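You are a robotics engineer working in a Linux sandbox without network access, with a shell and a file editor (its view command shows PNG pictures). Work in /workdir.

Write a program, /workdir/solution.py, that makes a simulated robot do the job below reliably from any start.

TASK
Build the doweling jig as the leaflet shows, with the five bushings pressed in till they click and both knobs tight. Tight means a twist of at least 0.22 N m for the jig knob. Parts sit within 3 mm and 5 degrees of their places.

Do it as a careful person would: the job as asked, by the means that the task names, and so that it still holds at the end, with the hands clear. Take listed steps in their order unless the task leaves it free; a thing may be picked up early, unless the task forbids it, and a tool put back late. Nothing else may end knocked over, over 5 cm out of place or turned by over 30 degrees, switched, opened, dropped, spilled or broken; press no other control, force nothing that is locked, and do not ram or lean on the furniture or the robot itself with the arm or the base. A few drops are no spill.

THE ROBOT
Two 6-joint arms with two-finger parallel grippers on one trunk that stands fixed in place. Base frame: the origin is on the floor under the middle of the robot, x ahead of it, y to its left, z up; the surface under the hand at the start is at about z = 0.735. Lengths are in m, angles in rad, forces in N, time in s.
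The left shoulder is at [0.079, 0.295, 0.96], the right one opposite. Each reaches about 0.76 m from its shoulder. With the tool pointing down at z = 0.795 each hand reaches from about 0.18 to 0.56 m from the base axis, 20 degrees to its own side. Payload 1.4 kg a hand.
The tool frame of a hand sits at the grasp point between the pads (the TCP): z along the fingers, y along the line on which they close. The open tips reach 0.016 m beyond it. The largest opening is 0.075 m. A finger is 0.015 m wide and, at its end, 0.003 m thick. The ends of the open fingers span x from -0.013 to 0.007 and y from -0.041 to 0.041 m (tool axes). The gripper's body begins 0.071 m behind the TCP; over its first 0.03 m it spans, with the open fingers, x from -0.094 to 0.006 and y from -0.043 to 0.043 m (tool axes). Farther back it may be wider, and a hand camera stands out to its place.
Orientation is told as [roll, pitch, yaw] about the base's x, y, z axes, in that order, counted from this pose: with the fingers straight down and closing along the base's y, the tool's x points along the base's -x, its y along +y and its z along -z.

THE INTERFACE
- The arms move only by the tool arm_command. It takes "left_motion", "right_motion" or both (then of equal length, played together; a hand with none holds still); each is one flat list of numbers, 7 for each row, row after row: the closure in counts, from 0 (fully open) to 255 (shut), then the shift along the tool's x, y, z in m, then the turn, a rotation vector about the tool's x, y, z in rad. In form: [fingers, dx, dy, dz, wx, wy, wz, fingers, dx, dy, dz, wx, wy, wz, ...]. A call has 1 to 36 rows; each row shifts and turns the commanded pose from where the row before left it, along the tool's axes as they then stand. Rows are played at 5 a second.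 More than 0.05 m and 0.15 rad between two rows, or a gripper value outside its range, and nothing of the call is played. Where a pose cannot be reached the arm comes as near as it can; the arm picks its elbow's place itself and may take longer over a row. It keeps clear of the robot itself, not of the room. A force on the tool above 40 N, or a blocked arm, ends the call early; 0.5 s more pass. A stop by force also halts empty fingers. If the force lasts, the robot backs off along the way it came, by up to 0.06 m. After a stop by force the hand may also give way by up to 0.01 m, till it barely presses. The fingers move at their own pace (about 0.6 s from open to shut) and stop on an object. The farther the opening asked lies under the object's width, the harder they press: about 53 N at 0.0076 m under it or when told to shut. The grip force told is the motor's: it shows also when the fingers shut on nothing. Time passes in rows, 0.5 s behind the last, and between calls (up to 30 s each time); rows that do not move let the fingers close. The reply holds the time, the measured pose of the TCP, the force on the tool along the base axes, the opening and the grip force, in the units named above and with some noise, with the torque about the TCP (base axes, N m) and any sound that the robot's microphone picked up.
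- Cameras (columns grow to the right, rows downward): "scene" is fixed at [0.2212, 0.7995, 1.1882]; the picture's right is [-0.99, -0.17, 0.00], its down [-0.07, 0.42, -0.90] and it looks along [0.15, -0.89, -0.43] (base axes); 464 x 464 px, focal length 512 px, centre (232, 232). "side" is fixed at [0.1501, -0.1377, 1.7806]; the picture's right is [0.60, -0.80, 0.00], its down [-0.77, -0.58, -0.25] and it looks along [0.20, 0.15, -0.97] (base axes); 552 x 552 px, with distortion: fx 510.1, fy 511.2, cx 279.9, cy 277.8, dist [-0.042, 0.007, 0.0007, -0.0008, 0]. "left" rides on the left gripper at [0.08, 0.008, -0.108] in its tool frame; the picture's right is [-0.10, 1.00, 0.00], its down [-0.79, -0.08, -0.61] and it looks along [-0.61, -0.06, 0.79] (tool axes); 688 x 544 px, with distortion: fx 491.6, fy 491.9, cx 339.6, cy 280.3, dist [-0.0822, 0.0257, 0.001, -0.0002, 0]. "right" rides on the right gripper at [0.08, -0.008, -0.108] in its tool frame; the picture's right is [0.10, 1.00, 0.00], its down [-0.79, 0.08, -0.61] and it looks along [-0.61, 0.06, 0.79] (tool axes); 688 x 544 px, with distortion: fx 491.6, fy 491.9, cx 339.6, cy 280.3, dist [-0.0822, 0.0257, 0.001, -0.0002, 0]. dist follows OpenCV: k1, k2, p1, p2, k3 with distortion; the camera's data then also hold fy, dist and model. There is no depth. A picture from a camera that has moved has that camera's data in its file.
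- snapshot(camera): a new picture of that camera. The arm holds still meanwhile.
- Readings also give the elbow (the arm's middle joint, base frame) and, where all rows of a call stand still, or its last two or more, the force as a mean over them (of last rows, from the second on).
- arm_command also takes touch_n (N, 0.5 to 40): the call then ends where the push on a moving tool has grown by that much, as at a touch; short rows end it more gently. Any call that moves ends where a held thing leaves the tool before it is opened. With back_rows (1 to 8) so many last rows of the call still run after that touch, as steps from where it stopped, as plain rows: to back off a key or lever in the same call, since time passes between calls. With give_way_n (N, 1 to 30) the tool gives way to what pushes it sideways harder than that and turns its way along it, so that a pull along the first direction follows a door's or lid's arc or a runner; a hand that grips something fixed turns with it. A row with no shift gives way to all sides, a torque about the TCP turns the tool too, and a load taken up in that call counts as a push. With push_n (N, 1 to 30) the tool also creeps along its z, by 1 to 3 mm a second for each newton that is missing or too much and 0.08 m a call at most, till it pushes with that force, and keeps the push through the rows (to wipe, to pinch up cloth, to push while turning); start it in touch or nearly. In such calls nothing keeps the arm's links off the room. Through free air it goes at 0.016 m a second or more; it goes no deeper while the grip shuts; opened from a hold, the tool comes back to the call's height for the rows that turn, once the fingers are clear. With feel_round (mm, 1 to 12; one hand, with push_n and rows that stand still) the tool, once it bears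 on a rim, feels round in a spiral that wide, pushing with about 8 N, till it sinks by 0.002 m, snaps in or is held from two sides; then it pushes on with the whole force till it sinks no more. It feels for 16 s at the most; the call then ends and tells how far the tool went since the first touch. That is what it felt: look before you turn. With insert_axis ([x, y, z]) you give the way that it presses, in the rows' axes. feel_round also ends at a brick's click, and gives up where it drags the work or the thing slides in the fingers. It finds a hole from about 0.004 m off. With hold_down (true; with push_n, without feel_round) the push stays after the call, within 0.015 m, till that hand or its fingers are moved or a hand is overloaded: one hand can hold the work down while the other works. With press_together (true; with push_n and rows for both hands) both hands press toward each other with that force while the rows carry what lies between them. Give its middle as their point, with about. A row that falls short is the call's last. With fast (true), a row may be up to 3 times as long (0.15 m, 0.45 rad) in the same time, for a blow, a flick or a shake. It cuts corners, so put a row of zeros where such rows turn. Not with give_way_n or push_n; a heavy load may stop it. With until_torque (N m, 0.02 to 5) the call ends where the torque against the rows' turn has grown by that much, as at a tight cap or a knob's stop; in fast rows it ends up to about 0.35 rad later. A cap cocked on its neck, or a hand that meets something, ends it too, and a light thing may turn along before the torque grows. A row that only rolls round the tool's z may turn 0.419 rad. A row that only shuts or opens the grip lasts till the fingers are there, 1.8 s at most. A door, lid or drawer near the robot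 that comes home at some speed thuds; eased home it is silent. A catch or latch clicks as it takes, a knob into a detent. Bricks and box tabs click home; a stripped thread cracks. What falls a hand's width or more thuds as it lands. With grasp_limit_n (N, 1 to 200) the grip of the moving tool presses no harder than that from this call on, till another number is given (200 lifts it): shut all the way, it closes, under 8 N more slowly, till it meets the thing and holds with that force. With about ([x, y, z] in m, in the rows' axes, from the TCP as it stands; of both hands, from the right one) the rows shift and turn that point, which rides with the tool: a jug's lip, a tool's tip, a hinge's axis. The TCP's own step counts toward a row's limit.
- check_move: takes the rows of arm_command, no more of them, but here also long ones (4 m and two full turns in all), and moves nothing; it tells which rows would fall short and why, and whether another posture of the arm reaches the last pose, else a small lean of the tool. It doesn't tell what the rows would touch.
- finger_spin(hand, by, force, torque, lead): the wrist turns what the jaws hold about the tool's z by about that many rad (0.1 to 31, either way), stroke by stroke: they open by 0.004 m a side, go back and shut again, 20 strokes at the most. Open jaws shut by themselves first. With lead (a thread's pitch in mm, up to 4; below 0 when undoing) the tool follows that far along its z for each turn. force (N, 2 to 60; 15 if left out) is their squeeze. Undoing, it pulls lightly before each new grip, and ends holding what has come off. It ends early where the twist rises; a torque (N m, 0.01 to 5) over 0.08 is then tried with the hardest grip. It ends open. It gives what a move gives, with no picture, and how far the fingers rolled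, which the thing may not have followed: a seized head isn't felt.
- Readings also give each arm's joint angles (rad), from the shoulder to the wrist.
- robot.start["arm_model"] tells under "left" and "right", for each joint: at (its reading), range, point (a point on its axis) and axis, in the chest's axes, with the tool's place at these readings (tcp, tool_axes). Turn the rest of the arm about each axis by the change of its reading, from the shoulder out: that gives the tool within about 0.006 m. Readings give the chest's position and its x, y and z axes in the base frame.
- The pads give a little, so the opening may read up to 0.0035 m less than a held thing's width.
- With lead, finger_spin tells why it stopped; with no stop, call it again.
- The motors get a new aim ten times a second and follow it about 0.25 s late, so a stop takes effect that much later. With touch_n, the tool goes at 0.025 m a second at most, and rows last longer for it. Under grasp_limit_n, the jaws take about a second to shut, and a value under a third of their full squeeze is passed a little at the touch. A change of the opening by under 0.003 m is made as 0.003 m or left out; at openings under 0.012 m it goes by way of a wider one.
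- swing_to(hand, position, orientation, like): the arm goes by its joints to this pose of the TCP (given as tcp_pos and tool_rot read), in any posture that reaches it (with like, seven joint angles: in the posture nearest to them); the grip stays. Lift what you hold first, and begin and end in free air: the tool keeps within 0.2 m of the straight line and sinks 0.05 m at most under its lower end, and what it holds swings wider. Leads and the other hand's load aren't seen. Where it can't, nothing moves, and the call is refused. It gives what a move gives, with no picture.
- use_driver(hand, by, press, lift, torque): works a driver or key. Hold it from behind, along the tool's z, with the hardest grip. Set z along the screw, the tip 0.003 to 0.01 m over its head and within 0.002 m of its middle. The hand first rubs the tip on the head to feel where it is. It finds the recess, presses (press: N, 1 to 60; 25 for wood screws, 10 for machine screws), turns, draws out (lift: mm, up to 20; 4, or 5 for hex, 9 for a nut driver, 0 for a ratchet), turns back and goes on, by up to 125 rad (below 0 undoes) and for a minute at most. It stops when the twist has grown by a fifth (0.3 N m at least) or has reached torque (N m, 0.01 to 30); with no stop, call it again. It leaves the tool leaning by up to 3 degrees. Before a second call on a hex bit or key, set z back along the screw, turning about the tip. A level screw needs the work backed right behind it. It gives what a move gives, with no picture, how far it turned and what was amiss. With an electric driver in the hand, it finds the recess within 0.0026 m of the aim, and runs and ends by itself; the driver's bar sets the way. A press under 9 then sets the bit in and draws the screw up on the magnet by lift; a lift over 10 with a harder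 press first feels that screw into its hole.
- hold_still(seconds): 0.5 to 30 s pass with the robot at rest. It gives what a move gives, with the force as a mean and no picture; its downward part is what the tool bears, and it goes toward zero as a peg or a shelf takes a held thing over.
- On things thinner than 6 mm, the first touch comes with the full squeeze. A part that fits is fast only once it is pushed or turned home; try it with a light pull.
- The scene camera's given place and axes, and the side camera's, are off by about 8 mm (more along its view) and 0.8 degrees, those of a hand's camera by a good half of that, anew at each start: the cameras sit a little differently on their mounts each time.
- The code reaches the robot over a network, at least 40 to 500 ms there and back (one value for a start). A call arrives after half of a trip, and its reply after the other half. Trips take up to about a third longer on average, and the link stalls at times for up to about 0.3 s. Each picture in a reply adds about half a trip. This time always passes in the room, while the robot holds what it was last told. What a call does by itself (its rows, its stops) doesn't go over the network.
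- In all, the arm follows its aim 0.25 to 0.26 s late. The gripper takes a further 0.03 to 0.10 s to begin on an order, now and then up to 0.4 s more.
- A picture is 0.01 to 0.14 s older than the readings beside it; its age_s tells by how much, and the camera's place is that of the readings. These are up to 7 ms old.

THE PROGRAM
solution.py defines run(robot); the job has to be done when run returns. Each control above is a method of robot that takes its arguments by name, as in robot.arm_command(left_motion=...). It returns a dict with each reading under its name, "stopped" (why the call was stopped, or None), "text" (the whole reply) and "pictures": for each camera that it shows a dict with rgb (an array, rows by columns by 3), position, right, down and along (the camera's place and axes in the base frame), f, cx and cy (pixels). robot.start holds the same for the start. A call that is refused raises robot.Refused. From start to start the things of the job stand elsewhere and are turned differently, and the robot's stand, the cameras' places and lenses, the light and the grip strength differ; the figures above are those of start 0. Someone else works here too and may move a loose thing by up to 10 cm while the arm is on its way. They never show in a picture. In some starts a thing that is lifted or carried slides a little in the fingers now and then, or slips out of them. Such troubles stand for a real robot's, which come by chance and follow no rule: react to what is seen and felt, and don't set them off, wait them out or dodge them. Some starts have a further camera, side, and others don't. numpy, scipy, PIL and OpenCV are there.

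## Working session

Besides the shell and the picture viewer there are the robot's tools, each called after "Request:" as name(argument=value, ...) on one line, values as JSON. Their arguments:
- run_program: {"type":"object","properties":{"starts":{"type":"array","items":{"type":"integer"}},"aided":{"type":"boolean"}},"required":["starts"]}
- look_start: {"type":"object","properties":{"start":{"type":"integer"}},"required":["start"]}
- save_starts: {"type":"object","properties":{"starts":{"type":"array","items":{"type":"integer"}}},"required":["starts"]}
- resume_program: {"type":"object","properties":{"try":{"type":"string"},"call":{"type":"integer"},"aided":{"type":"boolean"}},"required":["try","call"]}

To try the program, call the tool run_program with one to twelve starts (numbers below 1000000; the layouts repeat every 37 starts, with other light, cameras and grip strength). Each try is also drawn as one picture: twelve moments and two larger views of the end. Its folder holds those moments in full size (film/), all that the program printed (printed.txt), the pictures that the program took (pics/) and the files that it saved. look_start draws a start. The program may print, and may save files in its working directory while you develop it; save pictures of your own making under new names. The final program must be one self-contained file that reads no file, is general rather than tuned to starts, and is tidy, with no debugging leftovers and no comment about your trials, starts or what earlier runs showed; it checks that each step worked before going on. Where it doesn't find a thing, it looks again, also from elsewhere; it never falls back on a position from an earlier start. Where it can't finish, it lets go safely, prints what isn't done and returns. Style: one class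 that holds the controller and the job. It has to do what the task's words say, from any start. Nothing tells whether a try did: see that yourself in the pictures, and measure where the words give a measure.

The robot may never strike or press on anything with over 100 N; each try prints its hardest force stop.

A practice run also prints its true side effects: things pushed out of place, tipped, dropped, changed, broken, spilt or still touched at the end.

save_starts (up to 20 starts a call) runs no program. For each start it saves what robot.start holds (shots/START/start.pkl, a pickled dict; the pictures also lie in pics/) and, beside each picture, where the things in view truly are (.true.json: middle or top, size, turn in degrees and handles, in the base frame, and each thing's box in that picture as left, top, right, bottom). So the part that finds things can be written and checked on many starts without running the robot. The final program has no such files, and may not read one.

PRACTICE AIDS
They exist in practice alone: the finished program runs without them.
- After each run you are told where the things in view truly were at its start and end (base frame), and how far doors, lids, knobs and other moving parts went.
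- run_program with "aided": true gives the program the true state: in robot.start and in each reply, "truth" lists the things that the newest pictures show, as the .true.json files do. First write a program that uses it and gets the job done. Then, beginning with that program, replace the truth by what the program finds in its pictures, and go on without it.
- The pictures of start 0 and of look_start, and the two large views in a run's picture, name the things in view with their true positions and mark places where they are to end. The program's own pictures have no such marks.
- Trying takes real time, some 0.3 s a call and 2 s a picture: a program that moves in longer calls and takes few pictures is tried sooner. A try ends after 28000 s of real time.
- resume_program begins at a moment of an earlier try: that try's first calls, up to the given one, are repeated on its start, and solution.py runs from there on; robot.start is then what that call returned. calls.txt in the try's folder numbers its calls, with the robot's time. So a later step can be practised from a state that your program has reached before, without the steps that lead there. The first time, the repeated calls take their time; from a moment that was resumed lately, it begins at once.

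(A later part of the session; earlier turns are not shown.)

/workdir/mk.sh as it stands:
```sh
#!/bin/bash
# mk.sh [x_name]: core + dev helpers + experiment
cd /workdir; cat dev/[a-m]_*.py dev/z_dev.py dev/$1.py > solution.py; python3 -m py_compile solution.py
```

```bash
cd /workdir && cat dev/i_act.py
```

```text
    # ------------------------------------------------------------ handling parts

    def carry_over(self, part, parent, shift, turn):
        """From now on the part rides with this parent; its pose there is known to about this shift and turn."""
        frame = self.where(part)
        part.parent = parent
        part.frame = inverse(self.origin(part)) @ frame
        self.forget(part, np.r_[np.broadcast_to(shift, 3), np.broadcast_to(turn, 3)])

    def held_by(self, hand):
        return [part for part in self.parts if part.parent == hand]

    def refind(self, view, part):
        """Fits a part that should lie before the hand anew. Raises a Mishap unless it lies about as was believed."""
        self.parts.remove(part)
        view.unexplained = self.unexplained(view)
        way = max(RESTS[part.kind], key=lambda way: way.frame[2, :3] @ part.frame[2, :3])
        centre = place(part.frame, local(way.frame, TABLE * UP))
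        turns = np.arange(-3, 4) * 2 * DEG if part.kind in FOOTPRINTS else way.turns
        found = self.identify([view], part.kind, [turned(part.frame, centre, turn) for turn in turns], 0.011)
        if found.score < 0.25:
            raise Lost(part, f"the {part.kind} is not where it was")
        self.parts.append(part)
        change = twist_between(part.frame, found.frame)
        part.frame = found.frame
        self.forget(part, on_bench(1.5 * MM, min(3 * DEG, MM / RADIUS[part.kind]) * (len(turns) > 1)))
        self.sight(view, part, 0.3)
        if abs(change[5]) > 9 * DEG and part.kind != "knob":
            raise Mishap(f"the {part.kind} has turned")

    def pick(self, move):
        """Takes the part as planned and lifts it."""
        part, hand = move.part, move.hand

        def aim(back):
            tool = self.where(part) @ move.take
            return shifted(tool, back * (-tool[:3, 2] if move.aslant else UP))

        self.set_jaws(hand, move.width + 2 * GAP + 0.014)
        self.go_to(hand, aim(HOVER))
        self.settle(hand, aim(0.03), 4 * MM, 6 * MM, tries=1)
        self.refind(self.look(hand), part)
        self.shunned.append((hand, aim(0)))
        if self.margin(hand, aim(0)) < 0.01:
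            raise Mishap(f"the {part.kind} is out of reach in this grip")
        self.set_jaws(hand, move.width + 2 * GAP)
        self.settle(hand, aim(0.025), 2 * MM, 5 * MM)
        self.settle(hand, aim(0.008), 1 * MM, 3 * MM)
        if self.settle(hand, aim(0), 1 * MM, 1 * MM) > 3:
            raise Mishap(f"the hand did not get to the {part.kind}")
        squeeze = move.width - self.work_jaws(hand, 0)
        if not move.least < squeeze < 4.5 * MM:
            self.work_jaws(hand, move.width + 2 * GAP)
            raise Mishap(f"the fingers did not get the {part.kind} squarely")
        self.shunned.pop()
        self.carry_over(part, hand, np.array([1, 0.5, 1]) * MM, np.array([0.7, 1.5, 0.7]) * DEG + 0.3 * move.roll)
        nominal, tool = inverse(move.hold), self.tool(hand)
        part.frame = shifted(nominal, (part.frame[:3, 3] - nominal[:3, 3]) * (1, 0, 1))
        self.steer(hand, [shifted(tool, 0.008 * UP + back * (-tool[:3, 2] if move.aslant else UP)) for back in (0, HOVER)], 0.025, rest=0)

    def check_hold(self, move):
        """Looks at the held part, which may have slid in the fingers, and at the jig."""
        part, hand = move.part, move.hand
        if self.reading[hand + "_gripper_width"] < move.width - 6 * MM:
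            raise Lost(part, f"the {part.kind} slipped out")
        view = self.look(hand)
        self.see_jig(view)
        self.loosen(part, np.r_[np.array([1, 0.1, 1]) * MM, np.array([0.3, 1.5, 0.3]) * DEG])
        if self.sight(view, part, 0.55) < 0.55:
            self.loosen(part, np.r_[np.array([3, 0.5, 3]) * MM, np.array([3, 8, 3]) * DEG])
            self.sight(view, part, 0.4)

    def see_jig(self, view):
        """Corrects the place of the bed and of the bar on it, as this hand sees them."""
        self.loosen(self.bed, np.array([0.3 * MM, 0.3 * MM, 0, 0, 0, 0.1 * DEG]))
        if self.sight(view, self.bed, 0.55) < 0.55:
            doubt = self.doubt.copy()
            self.loosen(self.bed, np.array([8 * MM, 8 * MM, 0, 0, 0, 4 * DEG]))
            if self.sight(view, self.bed, 0.65) < 0.65:
                self.doubt = doubt
        for part in self.parts:
            if part.kind == "bar" and part.parent is self.bed:
                self.sight(view, part, 0.55)

    def feed(self, move, goal, entry, end):
        """Lets the held part down toward its goal in short, soft steps, keeping it centred, and rubs it about where
        it catches. Returns the height at which it is left."""
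        part, hand = move.part, move.hand
        tip = (0, 0, -SHANK * MM * (part.kind in HEADS and goal[2, 2] > 0.7))
        heights, rubs, sag = [], 0, self.lead(hand)[2]
        while True:
            heights.append(place(self.where(part), tip)[2] - place(goal, tip)[2])
            height, slack = heights[-1], 0.01 + self.lead(hand)[2] - sag
            stalled = len(heights) > 4 and heights[-5] - height < MM and slack < 3 * MM
            if height < end or stalled and (rubs == 2 or height < end + 2 * MM) or len(heights) > 40:
                return height
            if stalled:
                rubs, heights = rubs + 1, []
                angles, base = np.linspace(0, 6 * np.pi, 34), shifted(self.command[hand], 2 * MM * UP)
                radii = (3 + 3 * rubs) * MM * np.sin(np.linspace(0, np.pi, 34))**0.7
                self.play({hand: self.rows(hand, [shifted(base, r * rot_z(a)[:, 0]) for r, a in zip(np.nan_to_num(radii), angles)])})
                continue
            step = np.clip(slack, -2 * MM, 3 * MM if abs(height - entry) < 5 * MM else 8 * MM)
            if self.steer(hand, [shifted(goal, max(height - step, end - 4 * MM) * UP) @ inverse(part.frame)]):
                return height

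    def let_go(self, move):
        self.relax(move.hand)
        self.work_jaws(move.hand, move.width + 2 * LET_GO)

    def rise(self, hand, height=0.03):
        self.steer(hand, [shifted(self.tool(hand), height * UP)], rest=0)

    def put_down(self, move, goal):
        """Sets the held part down on the bench."""
        part, hand = move.part, move.hand
        self.travel(hand, shifted(goal, 0.03 * UP) @ inverse(part.frame))
        self.check_hold(move)
        self.settle(hand, shifted(goal, 0.008 * UP) @ inverse(part.frame), 2 * MM, 3 * MM)
        self.feed(move, goal, 0.003, MM)
        self.let_go(move)
        part.parent, part.frame = None, goal
        self.forget(part, on_bench(3 * MM, 5 * DEG))
        self.rise(hand, HOVER)

    def seat_frame(self, seat, index):
        """Where the part belongs, in the bed's frame; a bushing's hole goes with the bar."""
        frame = seat.frames[index].copy()
        if seat.kind in HEADS:
            bar = next(part for part in self.parts if part.kind == "bar")
            frame[:2, 3] = place(bar.frame, (frame[0, 3] * np.sign(bar.frame[0, 0]), 0, 0))[:2]
        return frame

    def insert(self, move, seat):
        """Brings the held part over its seat and feeds it onto its pegs or stud, or into its hole."""
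        part, hand = move.part, move.hand
        end = 6 * MM if seat.kind in HEADS or seat.kind == "knob" else 1.5 * MM
        ends = [(0, 0, -SHANK * MM)] if seat.kind in HEADS else [(0, 0, 0)]
        if seat.kind in ("bar", "fence", "stop"):
            ends = [(0.7 * RADIUS[seat.kind] * side, 0, 0) for side in (-1, 1)]

        def goal():
            return self.bed.frame @ self.seat_frame(seat, move.goal)

        def aim(above):
            return shifted(goal(), (seat.entry + above) * UP) @ inverse(part.frame)

        self.travel(hand, aim(0.022))
        for _ in range(4):
            self.settle(hand, aim(0.01), 3 * MM, 4 * MM)
            self.check_hold(move)
            if self.margin(hand, np.array([aim(0), aim(end - seat.entry)])).min() < 0.01:
                break
            self.settle(hand, aim(0.003), 1 * MM, 2 * MM, place(part.frame, ends), 3)
            self.check_hold(move)
            self.settle(hand, aim(0.002), 0.7 * MM, 1.5 * MM, place(part.frame, ends))
            if self.feed(move, goal(), seat.entry, end + 2 * MM * (seat.kind == "knob")) < end + 2.5 * MM:
                return
            self.relax(hand)
            self.steer(hand, [aim(0.01)], 0.008)
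        self.shunned.append((hand, aim(end - seat.entry)))
        raise Mishap(f"the {part.kind} would not go to its place")

    def leave_seated(self, move, seat):
        """Lets the part go, and sees that it stays at its seat."""
        part, hand = move.part, move.hand
        self.let_go(move)
        self.carry_over(part, self.bed, (0.4 * MM, 0.4 * MM, 2 * MM), (0.05 * DEG, 0.05 * DEG, 0.2 * DEG))
        part.frame, seat.part = shifted(self.seat_frame(seat, move.goal), 2 * MM * UP * (seat.kind in HEADS)), part
        share = self.sight(self.look(hand), part, 0.4)
        self.rise(hand)
        self.confirm(seat, share)

    def confirm(self, seat, share=0.0):
        """Makes sure, by another look if need be, that the seat's part is there and is down."""
        part, height = seat.part, seat.frames[0, 2, 3]
        for _ in range(2):
            if share < 0.5:
                for view in self.look_at(place(self.where(part), (0, 0, 0.01)), 0.08):
                    self.see_jig(view)
                    share = self.sight(view, part, 0.4)
                    self.shunned.append((view.hand, self.tool(view.hand)))
        if share < 0.4 or part.frame[2, 3] > height + (4.5 + 1.5 * (seat.kind in HEADS)) * MM:
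            seat.part = None
            raise Lost(part, f"the {part.kind} did not stay at its place")
        part.frame[2, 3] = height
        self.forget(part, np.array([0.4 * MM, 0.4 * MM, 0.1 * MM, 0.05 * DEG, 0.02 * DEG, 0.2 * DEG]))

    # ------------------------------------------------------------ pressing and screwing

    def lean_on(self, hand, tools, point, force, rest=2, **options):
        """Goes through these poses while pressing down on the point."""
        aims = [chain(hand, self.loaded(hand, tool, point, force))[0] for tool in tools]
        return self.play({hand: self.rows(hand, aims, 0.03)}, rest, **options)

    def press(self, seat):
        """Presses the bushing in with the shut fingertips, harder and harder, till it clicks."""
        part = seat.part

        def top():
            return place(self.where(part), (0, 0, (HEAD + 2) * MM))

        tools = facing(top(), ALL_ROUND, (0, -8, 8, -14, 14, -20, 20, -28, 28))
        corners = np.array([(x, 0, FINGER_TIP) for x in (FINGER_FRONT, FINGER_HEEL[-1])]) * MM
        lowest = np.exp(-tools[:, 2, :3] @ corners.T / MM)
        tips = lowest @ corners / lowest.sum(1, keepdims=True)
        tools = tools @ np.array([pose(-tip) for tip in tips])
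        options = [(cost + 4 * (1 + tool[2, 2]) + 0.3 * abs(solve_joints(hand, tool) - self.joints(hand)).max(), hand, index)
                   for hand in HANDS for index, (tool, cost) in enumerate(zip(tools, self.rate(hand, tools, 0, part, 0.03)))]
        for cost, hand, index in sorted(options):
            if np.isfinite(cost) and joint_margin(self.loaded(hand, tools[index], top(), 38)) > 0.02:
                break
        else:
            raise Mishap(f"no hand can press the {part.kind}")
        offset, tip = shifted(tools[index], -top()), tips[index]
        self.set_jaws(hand, 0.035)
        self.go_to(hand, shifted(offset, top() + 0.02 * UP))
        self.see_jig(self.look(hand))
        self.set_jaws(hand, 0)
        self.play({hand: []}, rest=2)
        self.settle(hand, shifted(offset, top() + 0.004 * UP), 1.2 * MM, 2 * MM, [tip])
        self.steer(hand, [shifted(offset, top() - 0.002 * UP)])
        start, self.heard = self.tool(hand), ""
        for force in 8, 16, 22, 27, 31, 35, 38:
            stopped = self.lean_on(hand, [start], place(start, tip), force)
            if stopped or self.clicked() or norm((place(self.tool(hand), tip) - top())[:2]) > 7 * MM:
                break
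        self.play({hand: self.rows(hand, [self.as_read(hand, shifted(start, up * UP)) for up in (0, 0.025)], 0.03)}, rest=0)
        if not self.clicked():
            self.shunned.append((hand, start))
            self.confirm(seat)
            raise Mishap(f"the {part.kind} did not click")

    def clicked(self):
        return "snap" in self.heard or "click" in self.heard

    def free_arc(self, hand, part, tools):
        """For poses that follow each other around the knob: the costs along the arc from each, for half a turn."""
        costs = self.rate(hand, tools, 0.05, part, 0.01)
        return costs[..., (np.arange(tools.shape[-3])[:, None] + np.arange(31)) % tools.shape[-3]]

    def best_stroke(self, part):
        """The hand, its first pose in the knob's frame and the angle for the best way to turn the knob."""
        frame, best = pose(self.where(part)[:3, 3]), (0.0,)
        holds = np.array([pose(axes=rot_z(-step * ARC_STEP)) for step in range(60)]) @ KNOB_HOLDS[:, None]
        for hand in HANDS:
            costs = self.free_arc(hand, part, frame @ holds)
            worth = np.arange(31) / (1 + 0.5 * costs.cumsum(-1) / np.arange(1, 32) + 0.15 * np.maximum.accumulate(costs, -1))
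            lean, first, steps = np.unravel_index(worth.argmax(), worth.shape)
            if worth.max() > best[0]:
                best = worth.max(), hand, holds[lean, first], steps * ARC_STEP
        if not best[0]:
            raise Mishap("no hand can turn the knob")
        return best[1:]

    def stroke(self, hand, axis, angle, piece, force, limit):
        """Turns the gripped knob clockwise, piece by piece, pressing on it so that the bed stays put.
        Returns how far it went, and the twists that were felt; it stops at the limit."""
        start, twists, done = self.tool(hand), [], 0.0
        if force:
            self.lean_on(hand, [start], axis, force, rest=0)
        while done < angle - DEG and (not twists or twists[-1] < limit):
            angles = np.linspace(done, min(done + piece, angle), int(np.ceil(min(piece, angle - done) / (7.5 * DEG))) + 1)[1:]
            guard = {"until_torque": 0.2} if piece > 10 * DEG else {}
            stopped = self.lean_on(hand, [turned(start, axis, -a) for a in angles], axis, force, **guard)
            twists.append(limit if stopped else self.reading[hand + "_torque"][2])
            done = angles[-1]
        self.relax(hand)
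        return wrap(heading(start[:3, 1]) - heading(self.tool(hand)[:3, 1]) - np.pi / 2) + np.pi / 2, twists

    def start_knob(self, move, seat):
        """Gives the knob, still in the grip it came in, its first turn, so that the thread takes."""
        part, hand = move.part, move.hand
        axis = self.where(part)[:3, 3]
        costs = self.free_arc(hand, part, np.array([turned(self.tool(hand), axis, -step * ARC_STEP) for step in range(60)]))[0]
        self.stroke(hand, axis, np.isfinite(costs[1:].cumsum()).sum() * ARC_STEP, np.pi, 3, 0.3)
        self.let_go(move)
        self.carry_over(part, self.bed, (0.3 * MM, 0.3 * MM, MM), (0.05 * DEG, 0.05 * DEG, 5 * DEG))
        part.frame, seat.part = pose((*seat.frames[0, :2, 3], part.frame[2, 3]), rot_z(heading(part.frame[:3, 0]))), part
        self.work_jaws(hand, 0.05)
        share = self.sight(self.look(hand), part, 0.4)
        self.rise(hand, 0.025)
        if share < 0.4:
            seat.part = None
            raise Lost(part, "the knob did not stay on its stud")

    def see_knob(self, hand, part):
        view = self.look(hand)
        self.see_jig(view)
        self.loosen(part, (0, 0, MM, 0, 0, 20 * DEG))
        return self.sight(view, part, 0.5)

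    def screw_down(self, seat):
        """Runs the knob down its stud stroke by stroke, and tightens it."""
        part, seated = seat.part, seat.frames[0, 2, 3]
        hand, hold, angle = self.best_stroke(part)
        self.set_jaws(hand, 0.05)
        self.go_to(hand, shifted(hold, self.where(part)[:3, 3] + 0.025 * UP))
        self.see_knob(hand, part)
        drag, snug, total, tightenings = [0.03], False, 0.0, 0
        while total < 20 * np.pi and tightenings < 3:
            axis = self.where(part)[:3, 3]
            self.settle(hand, shifted(hold, axis), 2 * MM, 2 * MM, tries=3)
            if self.work_jaws(hand, 0) < 0.033:
                self.work_jaws(hand, 0.05)
                self.rise(hand)
                raise Mishap("the fingers missed the knob")
            near, idle = part.frame[2, 3] < seated + 2.3 * MM, np.median(drag)
            if snug:
                went, twists = self.stroke(hand, axis, min(angle, 45 * DEG), 3 * DEG, 22, idle + TIGHT)
            else:
                went, twists = self.stroke(hand, axis, angle, 45 * DEG if near else np.pi, 12 * near, idle + 0.2)
                drag += twists
            tight = snug and max(twists) > idle + (TIGHT if not tightenings else 0.7 * TIGHT)
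            tightenings += snug and max(twists) > idle + 0.2
            snug, before, total = max(twists) >= idle + 0.2, total, total + max(went, 10 * DEG)
            part.frame = twisted(part.frame, np.array([0, 0, -PITCH * went / (2 * np.pi), 0, 0, -went]))
            part.frame[2, 3] = max(part.frame[2, 3], seated)
            self.work_jaws(hand, 0.05)
            if snug or total // (3 * np.pi) > before // (3 * np.pi):
                self.see_knob(hand, part)
            if tight:
                self.rise(hand)
                if part.frame[2, 3] > seated + 2.5 * MM:
                    raise Mishap("the knob jammed before it was down")
                return
            back = [shifted(turned(hold, np.zeros(3), -a), self.where(part)[:3, 3]) for a in np.linspace(went, 0, 2 + int(went / 0.3))[1:]]
            self.play({hand: self.rows(hand, [self.as_read(hand, tool) for tool in back], fast=True)}, fast=True)
        self.rise(hand)
        raise Mishap("the knob did not get tight")
```

```bash
cd /workdir && cat dev/z_dev.py dev/x_full.py dev/lab.py tmp/t8.py tmp/crop.py
```

```text
# ==== development only ====
import pickle as _pk, time as _time, os as _os, re as _re
np.set_printoptions(precision=2, suppress=True, linewidth=170)
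class Spy:
    def __init__(s, robot, n=0):
        s.r=robot; s.start=robot.start; s.Refused=robot.Refused; s.n=n; s.f=open('log.pkl','wb'); s.put('start',{},robot.start); s.truth=robot.start.get('truth')
    def put(s,name,kw,o):
        o=dict(o); o['pictures']={k:{a:b for a,b in p.items() if a!='rgb'} for k,p in o.get('pictures',{}).items()}; o.pop('arm_model',None)
        _pk.dump((s.n,name,kw,o),s.f); s.f.flush()
    def __getattr__(s,name):
        def f(**kw):
            o=getattr(s.r,name)(**kw); s.n+=1; s.put(name,kw,o)
            if o.get('truth'): s.truth=o['truth']
            return o
        return f
START=int(_re.findall(r'start(\d+)',_os.getcwd())[-1]) if 'start' in _os.getcwd() else 0
_NAMES={'jig bed':'bed','jig fence':'fence','jig stop':'stop','guide bar':'bar','turned spacer':'spacer','thick jig washer':'washer','small drill bushing':'small bushing','medium drill bushing':'medium bushing','large drill bushing':'large bushing','jig knob':'knob','bushing holder':'holder'}
class Dev(JigBuilder):
    quiet=False; trace_calls=False
    def note(s,*a): print(f"[{s.robot.n} {s.reading['t']:.0f}s]",*a,flush=True)
    def call(s,control,**kw):
        r=super().call(control,**kw); extra=[l for l in s.reading['text'].split('\n') if not _re.match(r'(t:|left_|right_|chest|left joints|right joints|stops so far)',l)]
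        if r or extra: s.note('  !',control,r,extra)
        s.watch()
        return r
    def sight(s,view,part,needed=0.4):
        a=s.where(part,view); t=s.true_chain(view.hand,view.joints)[0]; r=super().sight(view,part,needed); b=s.where(part,view); t2=s.true_chain(view.hand,view.joints)[0]
        if not s.quiet:
            d=twist_between(inverse(t)@a,inverse(t2)@b); s.note(f'  sight {part.kind} {r:.2f} in tool',d[:3]/MM,d[3:]/DEG)
            s.shown=(view,); s.draw(view)
        return r
    def draw(s,view):
        im=view.rgb[...,::-1].copy()
        for p in s.parts:
            e=s.visible_edges(view,p)
            if len(e[0]):
                for u in trace(view,s.camera(view),s.where(p,view),*e)[1]: cv2.circle(im,tuple(int(k) for k in np.round(u).clip(-9,1e4)),0,(255,0,255),-1)
        cv2.imwrite(f'v{view.n:03d}.jpg',im[::-1,::-1],[1,93])
    def look(s,hand):
        v=super().look(hand); v.n=s.robot.n
        if not s.quiet: _pk.dump((s.state(),{k:x for k,x in vars(v).items() if k in('hand','joints','width','focal','centre','rgb','n')}),open(f'view{v.n:03d}.pkl','wb'))
        return v
    def state(s):
        return _pk.dumps({k:v for k,v in vars(s).items() if k not in('robot','reading','shown','views','close')}|{'reading':{k:v for k,v in s.reading.items() if k not in('pictures','arm_model')}})
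    def checkpoint(s,tag):
        open(f'cp{s.robot.n:03d}.pkl','wb').write(s.state()); s.note('== checkpoint',tag)
    @classmethod
    def restore(c,robot,run,n):
        s=c.__new__(c); s.robot=Spy(robot,n); vars(s).update(_pk.load(open(f'/workdir/runs/{run}/cp{n:03d}.pkl','rb')))
        for p in s.parts: p.shape=SHAPES.get(p.kind,p.shape)
        if not hasattr(s,'command'): s.command={h:s.read_tool(h) for h in HANDS}
        return s
    seen_truth={}
    def watch(s):
        pass
    def true_of(s,part):
        T=[t for t in s.robot.truth or [] if _NAMES.get(t['name'])==part.kind]
        if not T: return ''
        t=min(T,key=lambda t:norm(t['centre']-s.where(part)[:3,3])); return f"TRUE {t['centre']} y{t['yaw']} t{t['tilt']}"
    def survey(s,offset):
        s.quiet=True; t=_time.time(); super().survey(offset); s.quiet=False
        s.note('survey',round(_time.time()-t),'s real; lacking',[k for k in list(RESTS)+['leaflet'] if s.lacking(k)])
    def look_at(s,spot,d):
        q=s.quiet; s.quiet=False; V=super().look_at(spot,d); s.quiet=q; s.note('  look_at',spot,d,[v.hand for v in V]); s.close=V; return V
    def best_sightings(s,views,spot,kinds,ways=1):
        r=super().best_sightings(views,spot,kinds,ways)
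        if len(views)==1 and r: s.note('   sightings',spot[:2],[(k.kind[:6],round(float(k.score),2)) for k in r[:3]])
        return r
    def accept(s,views,g):
        q=s.quiet; s.quiet=len(views)>1; super().accept(views,g); s.quiet=q; s.note('  found',g.kind,round(float(g.score),2),s.parts[-1].frame[:3,3]*1000)
    def identify(s,views,kind,frames,reach):
        r=super().identify(views,kind,frames,reach); s.last_score=r.score; return r
    def refind(s,view,part):
        try: super().refind(view,part)
        finally: s.note('  refind',part.kind,round(float(s.last_score),2),s.true_of(part))
    def plan(s,parts,goals,rise):
        t=_time.time(); m=super().plan(parts,goals,rise)
        if np.isfinite(m.cost): s.note('plan',m.part.kind,m.hand,f'cost {m.cost:.1f} stage',m.stage is not None and m.stage[:2,3],f'lean {np.arccos(-(s.where(m.part)@m.take)[2,2])/DEG:.0f}>{np.arccos(-m.hold[2,2])/DEG:.0f} roll {m.roll/DEG:.0f} aslant {m.aslant} {_time.time()-t:.0f}s')
        return m
    def pick(s,m):
        try: super().pick(m)
        finally: s.note('  picked',m.part.kind,f"width {s.reading[m.hand+'_gripper_width']/MM:.1f}/{m.width/MM:.0f}",s.reading[m.hand+'_grasp_force'])
    def feed(s,m,goal,entry,end):
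        n=s.robot.n; e=twist_between(goal,s.where(m.part)); h=super().feed(m,goal,entry,end); e2=twist_between(goal,s.where(m.part))
        s.note(f'  feed {s.robot.n-n} calls from',e[:3]/MM,e[3:]/DEG,'to',e2[:3]/MM,s.reading[m.hand+'_force'],s.true_of(m.part)); return h
    def stroke(s,hand,axis,angle,piece,force,limit):
        r=super().stroke(hand,axis,angle,piece,force,limit); s.note(f'  stroke {r[0]/DEG:.0f}/{angle/DEG:.0f} F{force}',r[1],[(t['centre'][2],t['yaw']) for t in s.robot.truth or [] if t['name']=='jig bed' or t['name']=='jig knob' and t['centre'][2]>.8]); return r
    def lean_on(s,hand,tools,point,force,rest=2,**o):
        r=super().lean_on(hand,tools,point,force,rest,**o)
        if s.closure[hand]==255 and s.reading[hand+'_gripper_width']<0.01: s.note('  press',force,s.reading[hand+'_force'],(s.tool(hand)-tools[0])[:3,3]/MM,f'lean {np.arccos(-tools[0][2,2])/DEG:.0f}')
        return r
    def fit(s,seat):
        if not seat.done: s.checkpoint(seat.kind); super().fit(seat)
    def find_all(s):
        if s.bench_area is None: super().find_all()
    def recover(s,m):
        s.note('MISHAP',m); super().recover(m)
def run(robot):
    import traceback
    J=Dev(Spy(robot))
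    try: J.build()
    except Exception: print(traceback.format_exc()[-700:])
    
import sys,pickle,time,glob,os
D='/workdir/dev/'
FILES=sorted(glob.glob(D+'[a-m]_*.py'))
exec(compile(''.join(open(f).read() for f in FILES),'sol','exec'))
np.set_printoptions(precision=2,suppress=True,linewidth=170)
TRUTH=pickle.load(open('/workdir/tmp/T.pkl','rb'))
NAMES={'jig bed':'bed','jig fence':'fence','jig stop':'stop','guide bar':'bar','turned spacer':'spacer','thick jig washer':'washer','small drill bushing':'small bushing','medium drill bushing':'medium bushing','large drill bushing':'large bushing','jig knob':'knob','bushing holder':'holder'}
def fake(start): return JigBuilder(Record(start=start))
def load_view(J,l):
    h=l['hand']; J.reading=dict(J.reading); J.reading.update({h+'_tcp_pos':l['p'],h+'_tool_rot':l['rpy'],h+'_gripper_width':l['w']})
    return J.make_view(h,l['pic'])
def overlay(J,view,sc=1,parts=None,flip=True):
    im=cv2.resize(view.rgb,None,fx=sc,fy=sc,interpolation=cv2.INTER_CUBIC)[...,::-1].copy()
    for p in parts or (J.parts+[new_part('fingers',np.eye(4),view.hand)]*(view.width>0.07)):
        e=J.visible_edges(view,p)
        if len(e[0])==0: continue
        for u in trace(view,J.camera(view),J.where(p,view),*e)[1]:
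            cv2.circle(im,tuple(int(k) for k in np.round((u+0.5)*sc-0.5).clip(-9,1e4)),int(sc>2),(255,0,0),-1)
    return im[::-1,::-1].copy() if flip else im
def sheet(ims,cols,out='/workdir/tmp/m.png'):
    H=max(i.shape[0] for i in ims);W=max(i.shape[1] for i in ims)
    ims=[np.pad(i,((0,H-i.shape[0]),(0,W-i.shape[1]),(0,0))) for i in ims]
    while len(ims)%cols: ims.append(ims[0]*0)
    cv2.imwrite(out,np.vstack([np.hstack(ims[i:i+cols]) for i in range(0,len(ims),cols)]))
def load_log(run):
    out=[]; f=open(f'/workdir/runs/{run}/log.pkl','rb')
    files=sorted([g for g in glob.glob(f'/workdir/runs/{run}/pics/*.png') if g.endswith(('left.png','right.png'))],key=lambda g:(int(os.path.basename(g).split('_')[0]),g))
    while True:
        try: out.append(pickle.load(f))
        except EOFError: break
    shots=[e for e in out if e[1]=='snapshot' and e[2]['camera'] in HANDS]
    for e,g in zip(shots[::-1],files[::-1]): e[3]['pictures'][e[2]['camera']]['file']=g
    for h,g in zip(HANDS,files):
        if h in out[0][3]['pictures']: out[0][3]['pictures'][h]['file']=g
    return out
def with_rgb(o):
    o=dict(o); o['pictures']={k:dict(p,rgb=cv2.imread(p['file'])[...,::-1].copy()) for k,p in o['pictures'].items() if 'file' in p}; return o
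def survey_views(run,count=12):
    L=load_log(run); J=fake(with_rgb(L[0][3])); V=[]
    for n,name,kw,o in L[1:]:
        if name=='snapshot':
            h=kw['camera']; V.append(J.make_view(h,with_rgb(o)['pictures'][h]))
            if len(V)==count: break
        elif 'left_tcp_pos' in o: J.reading=o
    return J,V
def truth_frame(t):
    k=NAMES[t['name']]; c=np.array(t['centre']); yaw=t['yaw']*DEG
    if k=='stop': yaw+=np.pi/2
    if 'bushing' in k: return shifted(pose(axes=rot_z(yaw+np.pi))@RESTS[k][0],(*c[:2],0))
    return pose((*c[:2],TABLE),rot_z(yaw))
def truth_scene(s):
    J=fake(pickle.load(open('/workdir/shots/6/start.pkl','rb')))
    for t in TRUTH[s]:
        k=NAMES.get(t['name'])
        if k=='bed': J.bed.frame=truth_frame(t)
        elif k: J.add(new_part(k,truth_frame(t)),on_bench(.001,.01))
    J.bench_area=cv2.convexHull(np.array([p.frame[:2,3] for p in J.parts],np.float32))
    return J
def load_state(run,n):
    st,v=pickle.load(open(f'/workdir/runs/{run}/view{n:03d}.pkl','rb')); J=JigBuilder.__new__(JigBuilder); vars(J).update(pickle.loads(st))
    for p in J.parts: p.shape=SHAPES.get(p.kind,p.shape)
    view=Record(**v,fields={},free=np.ones(v['rgb'].shape[:2],np.uint8),tones=cv2.GaussianBlur(v['rgb'].astype(np.float32)@TONES,(0,0),0.8)); J.mask_gripper(view)
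    return J,view
def crop(J,view,point,half=50,sc=4,parts=None):
    c=project(view,J.camera(view),point); im=overlay(J,view,sc,parts,False) if parts!=[] else cv2.resize(view.rgb[...,::-1].copy(),None,fx=sc,fy=sc,interpolation=cv2.INTER_CUBIC)
    return cv2.getRectSubPix(im,(2*half*sc,2*half*sc),tuple(float(k) for k in np.clip(c,0,(687,543))*sc))[::-1,::-1].copy()
exec(open('/workdir/dev/lab.py').read())
for s in map(int,sys.argv[1:]):
    t0=time.time(); J,V=survey_views(f'007_start{s}'); it=iter(V); asked=[]
    def look(h): v=next(it); J.take_in(v); return v
    J.play=lambda *a,**k:None; J.look=look; J.look_at=lambda spot,d: asked.append(spot) or []
    J.survey((0,0,0))
    T=[t for t in TRUTH[s] if t['name']=='jig bed'][0]; G=J.bed.frame@inverse(pose((*T['centre'][:2],TABLE),rot_z(T['yaw']*DEG)))
    tr=[(NAMES[t['name']],place(G,t['centre'])) for t in TRUTH[s] if t['name'] in NAMES]
    def label(p): d,k=min((norm(c[:2]-p[:2]),k) for k,c in tr); return k if d<0.02 else '-'
    L=[p for p in J.parts if p.kind=='leaflet']
    print(s,'wrong',[p.kind for p in J.parts if p.kind not in('leaflet','holder') and label(p.frame[:3,3])!=p.kind],'lack',[k[:5] for k in RESTS for _ in range(J.lacking(k))],'asked',[label(a)[:5] for a in asked],'leaf',L and (L[0].frame[:2,3]-J.bed.frame[:2,3],round(heading(L[0].frame[:3,0])/DEG)),round(time.time()-t0),flush=True)
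import sys,cv2,numpy as np
# crop.py run x y half scale cols n n n   (raw pictures, flipped like the overlays)
exec(open('/workdir/dev/lab.py').read())
run=sys.argv[1]; x,y,half,sc,cols=map(int,sys.argv[2:7]); ims=[]
for n in sys.argv[7:]:
    if n.startswith('v'): im=cv2.imread(f'/workdir/runs/{run}/v{int(n[1:]):03d}.jpg')
    else: im=pickle.load(open(f'/workdir/runs/{run}/view{int(n):03d}.pkl','rb'))[1]['rgb'][::-1,::-1,::-1]
    im=cv2.resize(np.ascontiguousarray(im[max(y-half,0):y+half,max(x-half,0):x+half]),None,fx=sc,fy=sc,interpolation=cv2.INTER_CUBIC); cv2.putText(im,n,(4,16),0,0.6,(0,255,255),2); ims.append(im)
sheet(ims,cols)
```

```bash
cd /workdir && ./mk.sh x_full && echo ok
```

```text
ok
```

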